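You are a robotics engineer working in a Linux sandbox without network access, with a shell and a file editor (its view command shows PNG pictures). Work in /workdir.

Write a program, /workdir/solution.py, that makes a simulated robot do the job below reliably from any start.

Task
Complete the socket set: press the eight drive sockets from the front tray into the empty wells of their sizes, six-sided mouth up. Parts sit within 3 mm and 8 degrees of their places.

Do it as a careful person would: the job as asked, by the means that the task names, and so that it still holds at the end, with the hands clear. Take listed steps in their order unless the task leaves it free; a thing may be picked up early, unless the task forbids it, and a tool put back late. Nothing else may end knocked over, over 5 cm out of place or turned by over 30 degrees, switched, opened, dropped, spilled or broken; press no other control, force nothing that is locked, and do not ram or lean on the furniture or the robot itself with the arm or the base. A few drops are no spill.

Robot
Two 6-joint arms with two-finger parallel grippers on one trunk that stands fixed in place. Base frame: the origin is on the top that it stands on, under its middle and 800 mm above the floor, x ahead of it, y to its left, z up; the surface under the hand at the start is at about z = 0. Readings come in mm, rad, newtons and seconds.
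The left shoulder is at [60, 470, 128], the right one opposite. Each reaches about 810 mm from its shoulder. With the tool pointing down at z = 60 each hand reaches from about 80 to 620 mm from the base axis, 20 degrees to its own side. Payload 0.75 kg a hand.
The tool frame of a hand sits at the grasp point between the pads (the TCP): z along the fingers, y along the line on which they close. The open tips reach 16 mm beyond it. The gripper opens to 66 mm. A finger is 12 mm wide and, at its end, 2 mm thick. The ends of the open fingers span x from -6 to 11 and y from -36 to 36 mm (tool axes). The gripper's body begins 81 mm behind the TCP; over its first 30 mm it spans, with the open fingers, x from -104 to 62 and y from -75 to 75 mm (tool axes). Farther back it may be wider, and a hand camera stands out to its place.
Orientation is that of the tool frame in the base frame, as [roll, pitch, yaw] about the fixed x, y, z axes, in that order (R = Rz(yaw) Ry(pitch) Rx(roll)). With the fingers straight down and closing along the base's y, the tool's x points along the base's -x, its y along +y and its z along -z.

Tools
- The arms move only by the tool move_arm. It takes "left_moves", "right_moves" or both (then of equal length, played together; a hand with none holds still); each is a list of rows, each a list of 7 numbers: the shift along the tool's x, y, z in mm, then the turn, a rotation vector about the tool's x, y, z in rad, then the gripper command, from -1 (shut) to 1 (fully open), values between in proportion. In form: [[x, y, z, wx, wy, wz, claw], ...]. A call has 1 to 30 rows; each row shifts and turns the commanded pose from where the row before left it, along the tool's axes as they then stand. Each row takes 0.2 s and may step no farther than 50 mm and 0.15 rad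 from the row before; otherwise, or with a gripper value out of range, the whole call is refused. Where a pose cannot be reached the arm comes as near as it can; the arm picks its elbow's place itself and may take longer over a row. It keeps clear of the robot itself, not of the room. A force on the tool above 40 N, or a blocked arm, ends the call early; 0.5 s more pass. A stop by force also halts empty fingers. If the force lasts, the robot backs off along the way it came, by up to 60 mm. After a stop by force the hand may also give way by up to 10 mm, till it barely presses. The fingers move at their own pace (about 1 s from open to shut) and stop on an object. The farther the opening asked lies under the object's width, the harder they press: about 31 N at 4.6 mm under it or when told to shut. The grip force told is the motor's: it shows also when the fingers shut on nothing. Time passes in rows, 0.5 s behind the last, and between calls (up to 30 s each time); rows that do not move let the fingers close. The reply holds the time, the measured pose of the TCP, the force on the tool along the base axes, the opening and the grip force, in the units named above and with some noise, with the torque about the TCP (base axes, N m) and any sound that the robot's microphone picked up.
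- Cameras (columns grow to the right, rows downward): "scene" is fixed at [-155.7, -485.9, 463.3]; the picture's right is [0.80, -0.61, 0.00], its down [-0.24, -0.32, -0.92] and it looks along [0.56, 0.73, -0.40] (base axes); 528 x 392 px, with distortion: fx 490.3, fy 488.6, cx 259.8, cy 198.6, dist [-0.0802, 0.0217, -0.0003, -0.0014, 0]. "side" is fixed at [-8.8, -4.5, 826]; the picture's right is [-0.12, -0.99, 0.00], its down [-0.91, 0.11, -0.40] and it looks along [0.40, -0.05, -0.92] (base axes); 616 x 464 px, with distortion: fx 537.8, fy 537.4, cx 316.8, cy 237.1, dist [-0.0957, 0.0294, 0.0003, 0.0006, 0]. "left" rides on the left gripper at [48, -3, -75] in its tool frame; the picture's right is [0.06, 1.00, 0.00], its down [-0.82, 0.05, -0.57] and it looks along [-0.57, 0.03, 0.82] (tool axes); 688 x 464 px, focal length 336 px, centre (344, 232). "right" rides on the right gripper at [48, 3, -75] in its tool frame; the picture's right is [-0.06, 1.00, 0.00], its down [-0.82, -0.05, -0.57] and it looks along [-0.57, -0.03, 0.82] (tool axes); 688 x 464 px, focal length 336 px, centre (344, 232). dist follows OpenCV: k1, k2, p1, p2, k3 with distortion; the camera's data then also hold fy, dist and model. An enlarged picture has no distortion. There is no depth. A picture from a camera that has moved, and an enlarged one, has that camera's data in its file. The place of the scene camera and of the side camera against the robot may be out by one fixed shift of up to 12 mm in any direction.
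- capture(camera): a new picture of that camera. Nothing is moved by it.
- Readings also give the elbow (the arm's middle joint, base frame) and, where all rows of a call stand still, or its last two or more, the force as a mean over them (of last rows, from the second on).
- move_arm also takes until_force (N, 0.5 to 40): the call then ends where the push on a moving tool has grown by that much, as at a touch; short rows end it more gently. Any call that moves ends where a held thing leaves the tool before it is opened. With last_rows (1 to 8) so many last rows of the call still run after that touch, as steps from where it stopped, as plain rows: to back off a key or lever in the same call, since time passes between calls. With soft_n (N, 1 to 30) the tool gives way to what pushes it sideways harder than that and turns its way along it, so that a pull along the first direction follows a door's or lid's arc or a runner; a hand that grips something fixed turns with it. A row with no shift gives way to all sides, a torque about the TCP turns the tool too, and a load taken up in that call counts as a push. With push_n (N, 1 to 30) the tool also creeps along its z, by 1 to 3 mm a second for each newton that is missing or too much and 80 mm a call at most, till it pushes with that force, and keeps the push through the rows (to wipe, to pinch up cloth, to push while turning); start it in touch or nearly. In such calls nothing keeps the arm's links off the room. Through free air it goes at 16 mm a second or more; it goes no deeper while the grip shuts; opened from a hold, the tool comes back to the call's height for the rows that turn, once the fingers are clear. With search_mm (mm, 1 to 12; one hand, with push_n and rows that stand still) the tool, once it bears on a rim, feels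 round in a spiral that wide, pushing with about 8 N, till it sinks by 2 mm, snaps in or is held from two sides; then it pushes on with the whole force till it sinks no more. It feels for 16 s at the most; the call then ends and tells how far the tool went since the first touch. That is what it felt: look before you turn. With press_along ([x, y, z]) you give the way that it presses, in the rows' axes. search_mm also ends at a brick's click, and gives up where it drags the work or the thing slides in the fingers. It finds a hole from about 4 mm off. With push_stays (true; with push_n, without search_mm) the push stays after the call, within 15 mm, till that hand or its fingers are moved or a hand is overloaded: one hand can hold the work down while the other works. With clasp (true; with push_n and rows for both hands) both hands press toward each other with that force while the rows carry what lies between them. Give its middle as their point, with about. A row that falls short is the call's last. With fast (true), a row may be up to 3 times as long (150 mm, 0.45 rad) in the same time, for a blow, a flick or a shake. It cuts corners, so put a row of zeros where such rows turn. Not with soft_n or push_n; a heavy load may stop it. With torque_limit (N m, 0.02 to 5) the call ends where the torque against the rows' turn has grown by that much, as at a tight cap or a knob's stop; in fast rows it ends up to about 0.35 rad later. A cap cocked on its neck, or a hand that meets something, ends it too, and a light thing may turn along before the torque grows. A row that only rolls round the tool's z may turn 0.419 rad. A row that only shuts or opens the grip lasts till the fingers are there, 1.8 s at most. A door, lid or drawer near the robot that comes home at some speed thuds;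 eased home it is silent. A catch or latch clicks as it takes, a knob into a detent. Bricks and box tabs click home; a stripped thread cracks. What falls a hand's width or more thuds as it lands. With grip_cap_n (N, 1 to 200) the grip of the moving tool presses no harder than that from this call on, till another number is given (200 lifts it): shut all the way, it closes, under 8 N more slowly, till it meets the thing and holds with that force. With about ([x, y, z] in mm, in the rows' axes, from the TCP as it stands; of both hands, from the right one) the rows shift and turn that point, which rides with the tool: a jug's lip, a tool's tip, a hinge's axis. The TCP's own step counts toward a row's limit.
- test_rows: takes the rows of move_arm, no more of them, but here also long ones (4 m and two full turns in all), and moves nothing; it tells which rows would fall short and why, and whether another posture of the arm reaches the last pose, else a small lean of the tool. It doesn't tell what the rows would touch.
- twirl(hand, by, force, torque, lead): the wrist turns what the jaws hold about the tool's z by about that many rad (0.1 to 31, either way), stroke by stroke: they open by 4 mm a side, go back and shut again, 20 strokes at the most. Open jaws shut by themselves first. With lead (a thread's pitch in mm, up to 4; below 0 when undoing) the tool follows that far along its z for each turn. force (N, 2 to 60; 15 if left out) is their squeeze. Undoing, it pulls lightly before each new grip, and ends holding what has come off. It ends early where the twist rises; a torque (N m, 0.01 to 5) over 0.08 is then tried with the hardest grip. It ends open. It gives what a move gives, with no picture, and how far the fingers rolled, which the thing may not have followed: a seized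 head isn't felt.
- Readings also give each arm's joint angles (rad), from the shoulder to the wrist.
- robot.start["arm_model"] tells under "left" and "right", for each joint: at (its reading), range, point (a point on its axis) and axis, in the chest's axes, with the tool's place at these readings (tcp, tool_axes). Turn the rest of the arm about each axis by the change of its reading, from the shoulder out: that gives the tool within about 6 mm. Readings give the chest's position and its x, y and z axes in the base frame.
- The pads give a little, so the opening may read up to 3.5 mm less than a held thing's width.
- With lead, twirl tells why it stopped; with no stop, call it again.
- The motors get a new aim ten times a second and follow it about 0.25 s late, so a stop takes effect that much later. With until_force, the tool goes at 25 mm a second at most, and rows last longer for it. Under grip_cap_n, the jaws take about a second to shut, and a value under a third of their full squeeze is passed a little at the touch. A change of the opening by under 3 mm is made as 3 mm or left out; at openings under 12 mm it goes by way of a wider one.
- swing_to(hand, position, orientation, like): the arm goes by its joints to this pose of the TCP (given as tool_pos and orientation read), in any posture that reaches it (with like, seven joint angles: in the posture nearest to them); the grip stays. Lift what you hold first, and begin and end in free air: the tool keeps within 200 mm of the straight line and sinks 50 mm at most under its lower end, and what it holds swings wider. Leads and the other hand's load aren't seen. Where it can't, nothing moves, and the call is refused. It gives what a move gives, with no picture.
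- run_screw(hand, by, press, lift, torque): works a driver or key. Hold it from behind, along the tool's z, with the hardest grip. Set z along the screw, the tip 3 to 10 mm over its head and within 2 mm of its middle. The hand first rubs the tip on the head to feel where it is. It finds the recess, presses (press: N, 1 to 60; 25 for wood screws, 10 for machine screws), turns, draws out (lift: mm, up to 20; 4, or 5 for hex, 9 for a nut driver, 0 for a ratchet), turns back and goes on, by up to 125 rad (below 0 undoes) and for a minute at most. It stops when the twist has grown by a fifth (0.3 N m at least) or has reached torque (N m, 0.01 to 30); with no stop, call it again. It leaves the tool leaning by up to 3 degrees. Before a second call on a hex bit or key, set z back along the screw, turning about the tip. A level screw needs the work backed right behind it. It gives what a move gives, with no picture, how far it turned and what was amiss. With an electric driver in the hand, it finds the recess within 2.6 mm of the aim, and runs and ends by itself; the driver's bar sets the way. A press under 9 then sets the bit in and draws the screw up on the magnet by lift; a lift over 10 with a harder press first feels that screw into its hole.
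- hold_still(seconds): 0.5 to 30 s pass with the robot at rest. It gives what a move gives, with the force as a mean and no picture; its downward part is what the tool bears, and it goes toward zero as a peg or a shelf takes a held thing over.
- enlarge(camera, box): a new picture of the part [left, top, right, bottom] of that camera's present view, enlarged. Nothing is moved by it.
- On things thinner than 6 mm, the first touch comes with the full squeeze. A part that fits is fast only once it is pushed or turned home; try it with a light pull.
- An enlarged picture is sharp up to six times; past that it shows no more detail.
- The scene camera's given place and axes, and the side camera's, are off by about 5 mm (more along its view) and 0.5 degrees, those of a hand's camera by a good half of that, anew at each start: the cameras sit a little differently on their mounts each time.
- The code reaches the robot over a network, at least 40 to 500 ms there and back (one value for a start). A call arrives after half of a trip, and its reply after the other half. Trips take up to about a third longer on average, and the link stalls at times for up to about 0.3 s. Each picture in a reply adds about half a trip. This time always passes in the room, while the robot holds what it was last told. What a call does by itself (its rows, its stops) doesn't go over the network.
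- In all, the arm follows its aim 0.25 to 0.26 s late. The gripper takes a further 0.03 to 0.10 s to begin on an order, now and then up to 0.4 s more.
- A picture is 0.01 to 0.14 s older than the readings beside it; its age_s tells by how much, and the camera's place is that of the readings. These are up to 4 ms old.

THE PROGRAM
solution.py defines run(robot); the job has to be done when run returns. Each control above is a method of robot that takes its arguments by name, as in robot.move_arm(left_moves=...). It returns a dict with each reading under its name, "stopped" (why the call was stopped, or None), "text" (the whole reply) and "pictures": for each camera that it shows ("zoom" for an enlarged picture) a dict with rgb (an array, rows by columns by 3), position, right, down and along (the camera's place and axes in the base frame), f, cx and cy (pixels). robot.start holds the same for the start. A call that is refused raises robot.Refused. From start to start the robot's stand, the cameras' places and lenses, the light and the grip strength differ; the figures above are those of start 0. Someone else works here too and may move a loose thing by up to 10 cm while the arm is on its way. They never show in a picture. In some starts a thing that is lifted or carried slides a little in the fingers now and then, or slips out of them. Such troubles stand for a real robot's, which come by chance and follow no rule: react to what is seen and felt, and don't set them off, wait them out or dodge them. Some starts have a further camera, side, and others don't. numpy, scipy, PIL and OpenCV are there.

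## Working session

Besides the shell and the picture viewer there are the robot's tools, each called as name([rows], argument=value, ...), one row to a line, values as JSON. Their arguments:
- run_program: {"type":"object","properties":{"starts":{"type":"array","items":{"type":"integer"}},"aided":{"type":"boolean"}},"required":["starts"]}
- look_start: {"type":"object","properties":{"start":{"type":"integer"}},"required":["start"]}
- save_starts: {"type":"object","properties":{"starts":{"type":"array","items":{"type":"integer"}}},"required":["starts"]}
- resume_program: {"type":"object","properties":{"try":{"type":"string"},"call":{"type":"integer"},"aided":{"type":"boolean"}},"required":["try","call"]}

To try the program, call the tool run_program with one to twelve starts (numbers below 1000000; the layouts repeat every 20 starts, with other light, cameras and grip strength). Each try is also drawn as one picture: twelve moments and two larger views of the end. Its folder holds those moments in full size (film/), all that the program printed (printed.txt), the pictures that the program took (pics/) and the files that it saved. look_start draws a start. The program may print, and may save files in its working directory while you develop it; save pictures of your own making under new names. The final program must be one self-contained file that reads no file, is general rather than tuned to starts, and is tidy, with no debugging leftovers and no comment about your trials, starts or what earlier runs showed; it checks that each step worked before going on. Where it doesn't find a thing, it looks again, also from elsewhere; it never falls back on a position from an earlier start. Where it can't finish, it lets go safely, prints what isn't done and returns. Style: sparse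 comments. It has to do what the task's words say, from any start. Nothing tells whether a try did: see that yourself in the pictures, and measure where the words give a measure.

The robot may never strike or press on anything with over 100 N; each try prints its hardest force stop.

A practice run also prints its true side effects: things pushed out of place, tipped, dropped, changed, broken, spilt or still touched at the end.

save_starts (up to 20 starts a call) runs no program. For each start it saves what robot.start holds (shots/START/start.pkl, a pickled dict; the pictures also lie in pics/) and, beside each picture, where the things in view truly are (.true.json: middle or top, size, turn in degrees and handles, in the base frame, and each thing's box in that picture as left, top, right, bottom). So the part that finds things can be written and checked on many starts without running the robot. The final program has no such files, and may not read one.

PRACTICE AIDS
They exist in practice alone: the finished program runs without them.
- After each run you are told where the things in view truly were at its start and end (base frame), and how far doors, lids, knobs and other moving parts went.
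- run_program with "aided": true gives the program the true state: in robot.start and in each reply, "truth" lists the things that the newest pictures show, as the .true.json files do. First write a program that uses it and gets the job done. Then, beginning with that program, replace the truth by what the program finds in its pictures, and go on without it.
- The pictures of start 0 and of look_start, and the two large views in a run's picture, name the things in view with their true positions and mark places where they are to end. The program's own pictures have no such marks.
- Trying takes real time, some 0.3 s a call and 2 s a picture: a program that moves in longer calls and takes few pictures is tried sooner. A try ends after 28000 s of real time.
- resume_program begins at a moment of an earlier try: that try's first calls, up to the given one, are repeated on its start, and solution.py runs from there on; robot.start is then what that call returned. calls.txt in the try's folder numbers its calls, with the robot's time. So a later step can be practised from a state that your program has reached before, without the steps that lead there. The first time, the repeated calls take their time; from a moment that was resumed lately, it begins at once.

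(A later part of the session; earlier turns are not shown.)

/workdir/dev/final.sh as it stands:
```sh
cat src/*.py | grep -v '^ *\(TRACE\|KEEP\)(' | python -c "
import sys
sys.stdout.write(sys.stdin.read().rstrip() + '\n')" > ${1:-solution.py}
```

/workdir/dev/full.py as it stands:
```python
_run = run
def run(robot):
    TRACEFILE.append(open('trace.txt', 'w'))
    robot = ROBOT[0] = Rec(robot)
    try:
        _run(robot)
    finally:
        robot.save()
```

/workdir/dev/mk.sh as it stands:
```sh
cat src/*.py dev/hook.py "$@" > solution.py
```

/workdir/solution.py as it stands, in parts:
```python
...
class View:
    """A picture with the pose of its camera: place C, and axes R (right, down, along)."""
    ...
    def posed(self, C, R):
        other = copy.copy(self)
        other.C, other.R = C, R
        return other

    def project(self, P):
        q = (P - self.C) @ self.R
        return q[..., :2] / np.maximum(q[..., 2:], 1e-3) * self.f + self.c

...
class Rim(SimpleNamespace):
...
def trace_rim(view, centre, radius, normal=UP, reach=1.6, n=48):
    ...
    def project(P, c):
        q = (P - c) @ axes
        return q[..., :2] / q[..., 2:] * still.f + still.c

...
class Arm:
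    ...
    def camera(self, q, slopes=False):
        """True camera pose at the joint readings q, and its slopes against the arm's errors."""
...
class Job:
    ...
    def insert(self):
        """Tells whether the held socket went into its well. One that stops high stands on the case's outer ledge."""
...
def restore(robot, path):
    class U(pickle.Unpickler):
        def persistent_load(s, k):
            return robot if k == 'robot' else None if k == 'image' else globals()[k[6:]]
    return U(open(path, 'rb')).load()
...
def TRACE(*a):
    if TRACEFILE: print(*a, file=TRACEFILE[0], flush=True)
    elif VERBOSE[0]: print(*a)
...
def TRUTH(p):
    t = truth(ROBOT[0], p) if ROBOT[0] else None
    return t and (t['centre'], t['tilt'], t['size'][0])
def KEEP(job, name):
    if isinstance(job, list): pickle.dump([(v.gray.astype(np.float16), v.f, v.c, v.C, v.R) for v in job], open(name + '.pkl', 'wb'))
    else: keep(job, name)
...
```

```bash
cd /workdir; cat src/b_vision.py
```

```text
# ---------------------------------------------------------------- pictures

class View:
    """A picture with the pose of its camera: place C, and axes R (right, down, along)."""

    def __init__(self, pic):
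        self.gray = pic['rgb'].astype(np.float32).mean(axis=2)
        self.cache = {}
        self.f, self.c = pic['f'], np.array([pic['cx'], pic['cy']]) - 0.5
        self.C = np.array(pic['position'], float)
        self.R = Rotation.from_matrix(np.column_stack([pic['right'], pic['down'], pic['along']])).as_matrix()

    def blurred(self, sigma):
        sigma = max(round(sigma * 2) / 2, 0.5)
        if sigma not in self.cache:
            self.cache[sigma] = cv2.GaussianBlur(self.gray, (0, 0), sigma)
        return self.cache[sigma]

    def posed(self, C, R):
        other = copy.copy(self)
        other.C, other.R = C, R
        return other

    def project(self, P):
        q = (P - self.C) @ self.R
        return q[..., :2] / np.maximum(q[..., 2:], 1e-3) * self.f + self.c

    def shows(self, P, margin):
        uv = self.project(P)
        return ((uv > margin) & (uv < np.array(self.gray.shape[::-1]) - margin)).all(-1)

    def sample(self, P, image=None):
        uv = self.project(P)
        return map_coordinates(self.gray if image is None else image, [uv[..., 1], uv[..., 0]], order=1, cval=np.nan)

    def rays(self, P):
        return unit((P - self.C) @ self.R)

    def through(self, pixels):
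        return unit(np.column_stack([(pixels - self.c) / self.f, np.ones(len(pixels))]))

    def on_plane(self, rays, point, normal=UP):
        d = rays @ self.R.T
        return self.C + d * (((point - self.C) @ normal) / (d @ normal))[..., None]

    def flatten(self, z, lo, hi, scale, image=None):
        """Picture of the level plane at z; its rows run along x, its columns along y."""
        n = np.ceil((np.asarray(hi) - lo) * scale).astype(int)
        K = np.array([[self.f, 0, self.c[0]], [0, self.f, self.c[1]], [0, 0, 1]])
        M = np.column_stack([[0, 1 / scale, 0], [1 / scale, 0, 0], at_level(lo, z) - self.C])
        return cv2.warpPerspective(self.gray if image is None else image, K @ self.R.T @ M, (n[1], n[0]),
                                   flags=cv2.INTER_LINEAR | cv2.WARP_INVERSE_MAP)


def fit_oval(ang, rad, ok):
    A = np.column_stack([np.ones_like(ang), np.cos(ang), np.sin(ang), np.cos(2 * ang), np.sin(2 * ang)])
    w = ok.astype(float)
    for soft in (1.0, 0.5, 0.3, 0.2, 0.15, 0.15):
        c = np.linalg.solve(A.T @ (A * w[:, None]) + np.diag([1e-9, 1e-3, 1e-3, 0.3, 0.3]), A.T @ (w * rad))
        res = rad - A @ c
        w = ok / (1 + (res / soft) ** 2) ** 2
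    return c, res


def peaks(g, mask):
    """For each row: the place (to a fraction of a sample) and the height of its highest peak."""
    g = np.where(mask & np.isfinite(g), g, -1e9)
    i = np.clip(g.argmax(axis=1), 1, g.shape[1] - 2)
    k = np.arange(len(g))
    a, b, c = g[k, i - 1], g[k, i], g[k, i + 1]
    good = (a > -1e8) & (c > -1e8) & (b >= a) & (b >= c)
    return i + np.where(good, 0.5 * (a - c) / np.minimum(a - 2 * b + c, -1e-9), 0), np.where(good, b, 0)


class Rim(SimpleNamespace):
    """A socket's bright rim as traced in one picture."""


def trace_rim(view, centre, radius, normal=UP, reach=1.6, n=48):
    a, b = plane_axes(normal)
    ang = np.arange(n) * 2 * np.pi / n
    dirs = np.cos(ang)[:, None] * a + np.sin(ang)[:, None] * b
    centre = np.array(centre, float)
    px = norm(centre - view.C) / view.f
    step, oval = 0.08, np.zeros(n)
    off = np.arange(-5.0, 3.5, step)
    for window in (reach, 0.9, 0.6):
        r = np.maximum((radius + oval)[:, None] + off, 0)
        profile = view.sample(centre + dirs[:, None] * r[..., None])
        g = gaussian_filter1d(profile, max(0.6 * px, 0.12) / step, axis=1, order=1) / step
        i, fall = peaks(-g, np.abs(off) <= window)
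        out = off[0] + i * step
        top = np.nan_to_num(profile[np.arange(n), np.clip(i - 0.8 / step, 0, len(off) - 1).astype(int)])
        ok = (fall > max(15, 0.3 * np.percentile(fall, 80))) & (top > 0.5 * np.percentile(top, 80))
        if ok.sum() < 0.35 * n:
            return None
        outer = radius + oval + out
        c, res = fit_oval(ang, outer, ok)
        origin, centre = centre, centre + c[1] * a + c[2] * b
        radius, oval = c[0], c[3] * np.cos(2 * ang) + c[4] * np.sin(2 * ang)
        if not 4 < radius < 19:
            return None
    tol = max(0.12, 0.45 * px)
    ok &= np.abs(res) < tol
    j, rise = peaks(g, (off < out[:, None] - 0.7) & (off > out[:, None] - 3.6))
    width = (i - j) * step
    both = ok & (rise > 0.35 * fall)
    wall = np.median(width[both]) if both.any() else 1.5
    both &= np.abs(width - wall) < 2 * tol
    line = origin + dirs * (outer - np.where(both, width, wall) / 2)[:, None]
    return Rim(centre=centre, outer=radius, mid=radius - wall / 2, wall=wall, cover=ok.mean(), both=both.mean(),
               oval=np.hypot(c[3], c[4]) / radius, bright=np.median(top[ok]), rays=view.rays(line[ok]),
               middle=view.rays(centre))


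def ring_kernel(r):
    k = int(r + 3)
    y, x = np.mgrid[-k:k + 1, -k:k + 1]
    kernel = np.clip(1.2 - np.abs(np.hypot(x, y) - r), 0, 1).astype(np.float32)
    return kernel / kernel.sum()


def find_rims(view, z, reach=290.0, scale=1.6):
    """All level rims near height z, within reach of the camera."""
    h, w = view.gray.shape
    d = view.through(grid(np.linspace(0, w, 13), np.linspace(0, h, 13))) @ view.R.T
    P = view.C + d * np.minimum((view.C[2] - z) / np.maximum(-d[:, 2], 1e-3), reach)[:, None]
    lo, hi = P[:, :2].min(0), P[:, :2].max(0)
    blur = max(0.3, 0.3 * view.f / (view.C[2] - z) / scale)
    flat = view.flatten(z, lo, hi, scale, cv2.GaussianBlur(view.gray, (0, 0), blur))
    ridge = cv2.morphologyEx(flat, cv2.MORPH_TOPHAT, cv2.getStructuringElement(cv2.MORPH_ELLIPSE, (9, 9)))
    ridge = np.clip((ridge - 12) / 45, 0, 1)
    radii = np.arange(4.2, 18.5, 0.6)
    cover = np.array([cv2.filter2D(ridge, -1, ring_kernel(r * scale), borderType=cv2.BORDER_CONSTANT) for r in radii])
    score = cover[:-4] - 0.7 * cover[4:]
    best, which = score.max(0), score.argmax(0)
    ii, jj = np.nonzero((best == cv2.dilate(best, np.ones((7, 7)))) & (best > 0.33))
    found = []
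    for k in np.argsort(-best[ii, jj])[:120]:
        i, j = ii[k], jj[k]
        c, r = at_level(lo + np.array([i, j]) / scale, z), radii[which[i, j]] + 0.9
        if norm(c - view.C) > reach or any(norm(c - o.centre) + r < o.outer + 2 for o in found):
            continue
        rim = trace_rim(view, c, r)
        if rim and rim.cover > 0.6 and rim.both > 0.3 and rim.oval < 0.12 and rim.bright > 110 and rim.outer > 4.7:
            found.append(rim)
    rims = []
    for rim in sorted(found, key=lambda o: -o.outer * o.cover ** 2):
        if all(norm(rim.centre - o.centre) > 0.8 * (o.outer + rim.outer) for o in rims):
            rims.append(rim)
    return rims


def rim_scores(view, radius, centres, normal, blur):
    """For each centre, the share of the circle that shows the outer edge of a bright rim, within about blur."""
    a, b = plane_axes(normal)
    ang = np.arange(48) * np.pi / 24
    dirs = np.cos(ang)[:, None] * a + np.sin(ang)[:, None] * b
    image = view.blurred(0.5 * blur * view.f / norm(centres.mean(0) - view.C))
    inside, outside = (view.sample(centres[:, None] + r * dirs, image) for r in (radius - blur, radius + blur))
    return np.tanh(np.nan_to_num(np.maximum(inside - outside, -10)) / 70).mean(1)


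def image_slopes(view, sigma):
    image = cv2.GaussianBlur(np.log(view.gray + 25), (0, 0), sigma)
    return [g * sigma for g in np.gradient(image)[::-1]]


def edge_strength(slopes, uv, along):
    """From 0 to 1: how clearly the picture has an edge, bright on either side, at these pixels and that way."""
    t = unit(along)
    gx, gy = (map_coordinates(g, [uv[..., 1], uv[..., 0]], order=1) for g in slopes)
    edge = np.abs(gx * t[..., 1] - gy * t[..., 0]) - 2 * np.abs(gx * t[..., 0] + gy * t[..., 1])
    return np.tanh(np.maximum(edge, 0) / 0.06)


def circle_scores(view, slopes, radius, centres, normal):
    ang = np.arange(48) * np.pi / 24
    uv = view.project(centres[..., None, :] + radius * np.column_stack([np.cos(ang), np.sin(ang)]) @ plane_axes(normal))
    return edge_strength(slopes, uv, np.roll(uv, 1, -2) - np.roll(uv, -1, -2)).mean(-1)


def differences(old, new, free):
    """Where a picture differs from an older one from nearly the same place, and where the two can be compared."""
    shape, block = new.gray.shape, np.ones((3, 3))
    P = new.on_plane(new.through(grid(*map(np.arange, shape))[:, ::-1]), TOP * UP).reshape(*shape, 3)
    a, b = (np.log(image + 25) for image in (np.nan_to_num(old.sample(P, old.blurred(1))), new.blurred(1)))
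    ok = cv2.erode(free * (old.sample(P, free) > 0.99), np.ones((9, 9)))
    b -= np.median((b - a)[ok > 0])
    excess = np.maximum(np.maximum(b - cv2.dilate(a, block), cv2.erode(a, block) - b), 0)
    return [cv2.GaussianBlur(image, (0, 0), 6) for image in (ok * np.tanh(excess / 0.15), ok)]


# Outline of an open finger in the tool frame, for y > 0: upper edge, end, lower edge.
FINGER_EDGES = [((9.0, 33.0, 16.0), (14.0, 40.0, -5.3)), ((9.0, 33.0, 16.0), (-1.15, 33.0, 16.1)),
                ((-1.15, 33.0, 16.1), (-5.8, 33.0, -11.7))]


def camera_on_fingers(views, place, axes):
    """The camera's true place in the tool frame, from the dark outline of the open fingers."""
    still = views[0]
    image = cv2.GaussianBlur(np.log(np.percentile([v.gray for v in views], 75, axis=0) + 8), (0, 0), 0.7)

    def project(P, c):
        q = (P - c) @ axes
        return q[..., :2] / q[..., 2:] * still.f + still.c

    points, normals = [], []
    for side in (-1, 1):
        inside = project(np.array([4.0, 33.0 * side, 8.0]), place)
        for (a, b), (t0, t1) in zip(np.array(FINGER_EDGES) * [1, side, 1], ((0.15, 0.6), (0.2, 0.8), (0.1, 0.7))):
            u, v = project(np.array([a, b]), place)
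            n = unit(np.array([u[1] - v[1], v[0] - u[0]]))
            points += [a + t * (b - a) for t in np.linspace(t0, t1, 10)]
            normals += [n * np.sign(n @ (u - inside))] * 10
    points, normals = np.array(points), np.array(normals)

    def value(uv):
        return map_coordinates(image, [uv[..., 1], uv[..., 0]], order=1, mode='nearest')

    steps = np.arange(-12, 12.1, 0.75)
    shifts = np.array([[x, y, z] for x in steps for y in steps[6:-6] for z in steps])
    uv = project(points, (place + shifts)[:, None])
    best = place + shifts[np.minimum(value(uv + 3 * normals) - value(uv - 3 * normals), 0.8).sum(1).argmax()]
    off = np.arange(-6, 6.1, 0.25)
    for _ in range(4):
        uv = project(points, best)
        i, rise = peaks(np.gradient(np.exp(value(uv[:, None] + normals[:, None] * off[:, None])), axis=1), True)
        miss = off[0] + 0.25 * i
        J = np.column_stack([((project(points, best + 0.1 * e) - uv) * normals).sum(1) / 0.1 for e in np.eye(3)])
        w = (rise > 0) / (1 + (miss / 1.5) ** 2)
        best = best + np.linalg.solve(J.T @ (J * w[:, None]) + 1e-3 * np.eye(3), J.T @ (w * miss))
    return best if np.median(np.abs(miss)) < 1.0 else None
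```

```bash
cd /workdir; sh dev/mk.sh dev/full.py; cat > dev/w2.py <<'E'
import sys; sys.path.insert(0,'.')
from solution import *
start,log=pickle.load(open('runs/050_start60/log.pkl','rb'))
job=restore(None,'runs/050_start60/trouble502.job')
for i in range(498,503): print(i,log[i][0])
rep=log[501][2]
arm=job.arms[1]
v=View(rep['pictures']['right']); v.arm,v.q=arm,arm.q
v.C,v.R=arm.camera(v.q)
print('fix',arm.fix, 'last view is', job.map.views[-1].C, v.C)
last=job.map.views[-1]
s=[s for s in job.sockets if s.mark.present][0]; m=s.mark
print(m.p,m.mid,m.outer,len(m.seen))
for name,w in (('model',v),('adjusted',v.posed(last.C,last.R))):
    for reach in (1.8,2.5):
        rim=trace_rim(w,m.p,m.outer,reach=reach)
        print(name,reach,rim and (rim.centre-m.p,rim.mid,rim.cover,rim.both,rim.oval,rim.bright))
im=rep['pictures']['right']['rgb'].copy()
a=np.arange(24)*np.pi/12
uv=v.project(m.p+m.outer*np.c_[np.cos(a),np.sin(a),0*a])
im=cv2.resize(im,None,fx=2,fy=2)
for u in uv: cv2.circle(im,tuple(int(x) for x in (2*u+1)),1,(255,0,0),-1)
cv2.imwrite('v/w2.png',im[...,::-1])
E
python dev/w2.py
```

```text
498 enlarge
499 move_arm
500 move_arm
501 capture
502 move_arm
fix [-0.1   0.07  0.15  0.    0.   -0.  ] last view is [ 271.04 -210.3   144.46] [280.3  -40.27 138.61]
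[310.89  20.51  37.95] 10.395481573957895 11.323660193812048 4
model 1.8 (array([-0.08, -0.26,  0.  ]), np.float64(10.33054948428221), np.float64(0.75), np.float64(0.2916666666666667), np.float64(0.005230287621319269), np.float32(147.93237))
model 2.5 (array([-0.08, -0.26,  0.  ]), np.float64(10.33054948428221), np.float64(0.75), np.float64(0.2916666666666667), np.float64(0.005230287621319269), np.float32(147.93237))
adjusted 1.8 None
adjusted 2.5 None
```

View /workdir/v/w2.png

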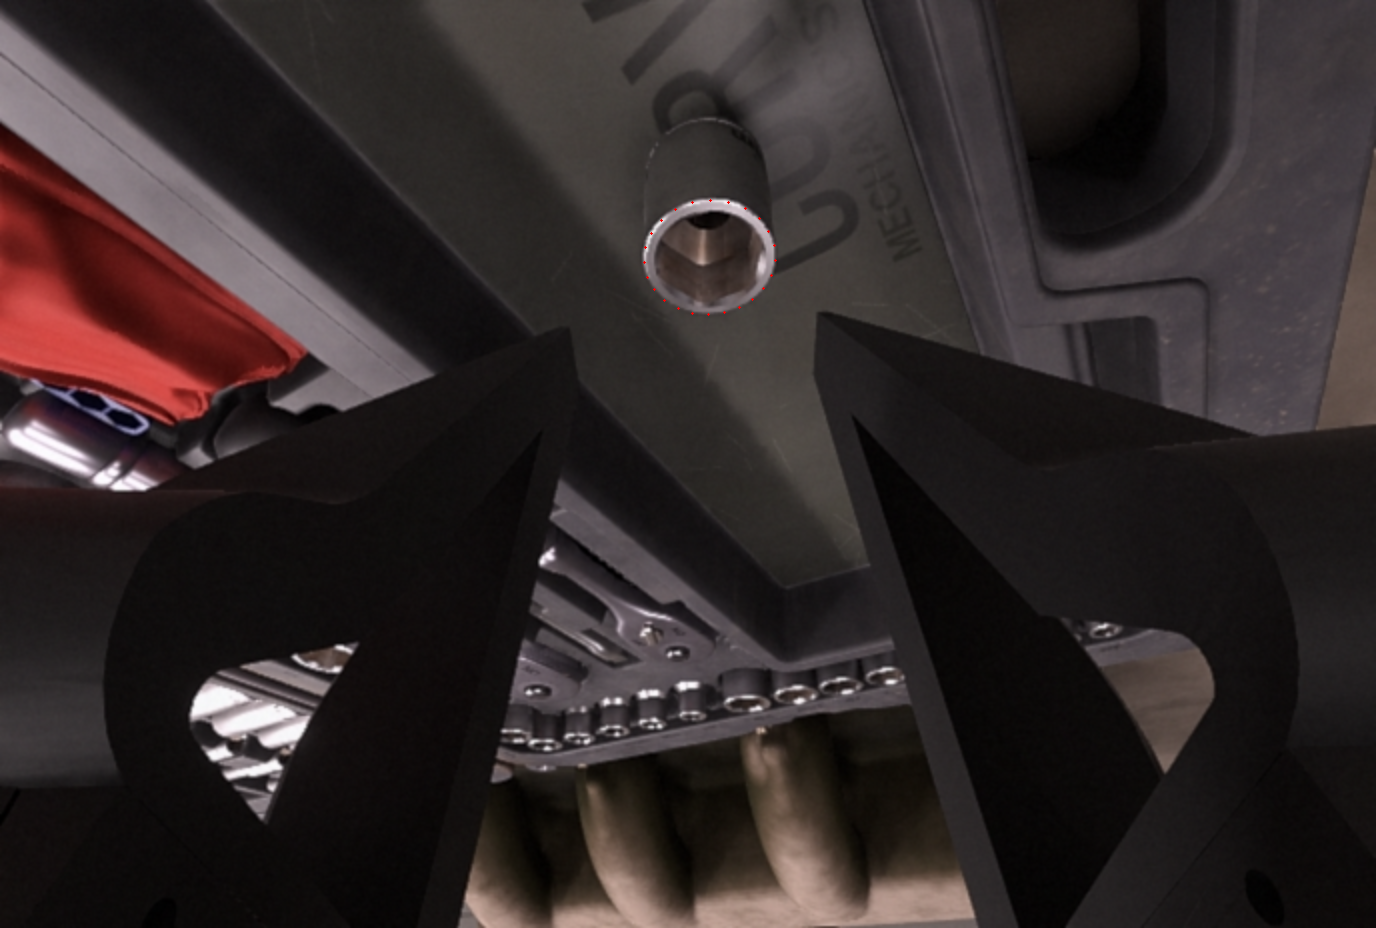

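```bash
cd /workdir; sh dev/final.sh; python -c "import solution; print('ok')"; grep -c "TRACE\|KEEP\|TRUTH\|pickle\|open(" solution.py; awk 'length>120' solution.py | wc -l; wc -l solution.py; python -m pyflakes solution.py 2>&1 | head; grep -n "#" solution.py | cut -c1-150; cp solution.py dev/solution_051.py
```

```text
ok
0
0
1707 solution.py
python3.13: No module named pyflakes
19:TOP = 38.0                      # the map's datum: level of the seated sockets' rims
20:DECK = TOP - 11.0               # level of the wells' mouths
21:FLOOR = TOP - 30.4              # level of the tray's floor
22:TRAY = np.array([47.0, 187.0])  # half sizes of that floor
23:TIP = 16.0                      # fingertips beyond the TCP
24:TIPS = np.array([4.0, 0, TIP])  # the point between them, in the tool frame
33:# ---------------------------------------------------------------- geometry
126:# ---------------------------------------------------------------- pictures
319:# Outline of an open finger in the tool frame, for y > 0: upper edge, end, lower edge.
361:# ---------------------------------------------------------------- arms
363:# Spread of an arm's errors: joint zeros, gains, bends and sag; foot shift and tilt; camera shift and turn.
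367:STRETCH = 0.96                                                  # share of the full reach that is used
368:SLACK = np.array([0.008, 0.016, 0.012, 0.004, 0.003, 0.006])    # usual width of the joints' friction bands
369:STEERING = [1, 3, 4]                                            # shoulder and wrist
370:WRIST_STIFFNESS = np.array([1.2e4, 3.5e4])                      # N mm / rad
603:# ---------------------------------------------------------------- the map
605:VIEW_SPREAD = np.array([0.25] * 3 + [0.002] * 3)    # what the error model leaves unexplained in a camera pose
798:# ---------------------------------------------------------------- the case
965:# ---------------------------------------------------------------- loose sockets
1023:    grooves = half - np.arange(2.0, 4.1, 0.25)          # a groove runs round the foot
1127:# ---------------------------------------------------------------- the job
1130:CLEAR = 90.0        # level at which the TCP passes over everything, also with a socket in the fingers
1131:SLANT = 0.82        # lean of the hand at a lying socket: a little over half of the quarter turn that stands it up
1132:TILT = 0.09         # a socket that leans a little slips off the edge of a well's mouth into it
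1134:# The left hand's round of the work space for a survey: x, y, z and pitch. The right hand's is its mirror image.
1139:# A grasp from above: the fingertips are led to goal, opened by gap more than width, and must get below level.
1174:    # ------------------------------------------------------------ looking
1306:            free = (usual > 0.35 * np.percentile(usual, 75)).astype(float)      # not hidden by the fingers
1342:    # ------------------------------------------------------------ handling
1505:    # ------------------------------------------------------------ sockets that have slipped
1655:    # ------------------------------------------------------------ the whole
```

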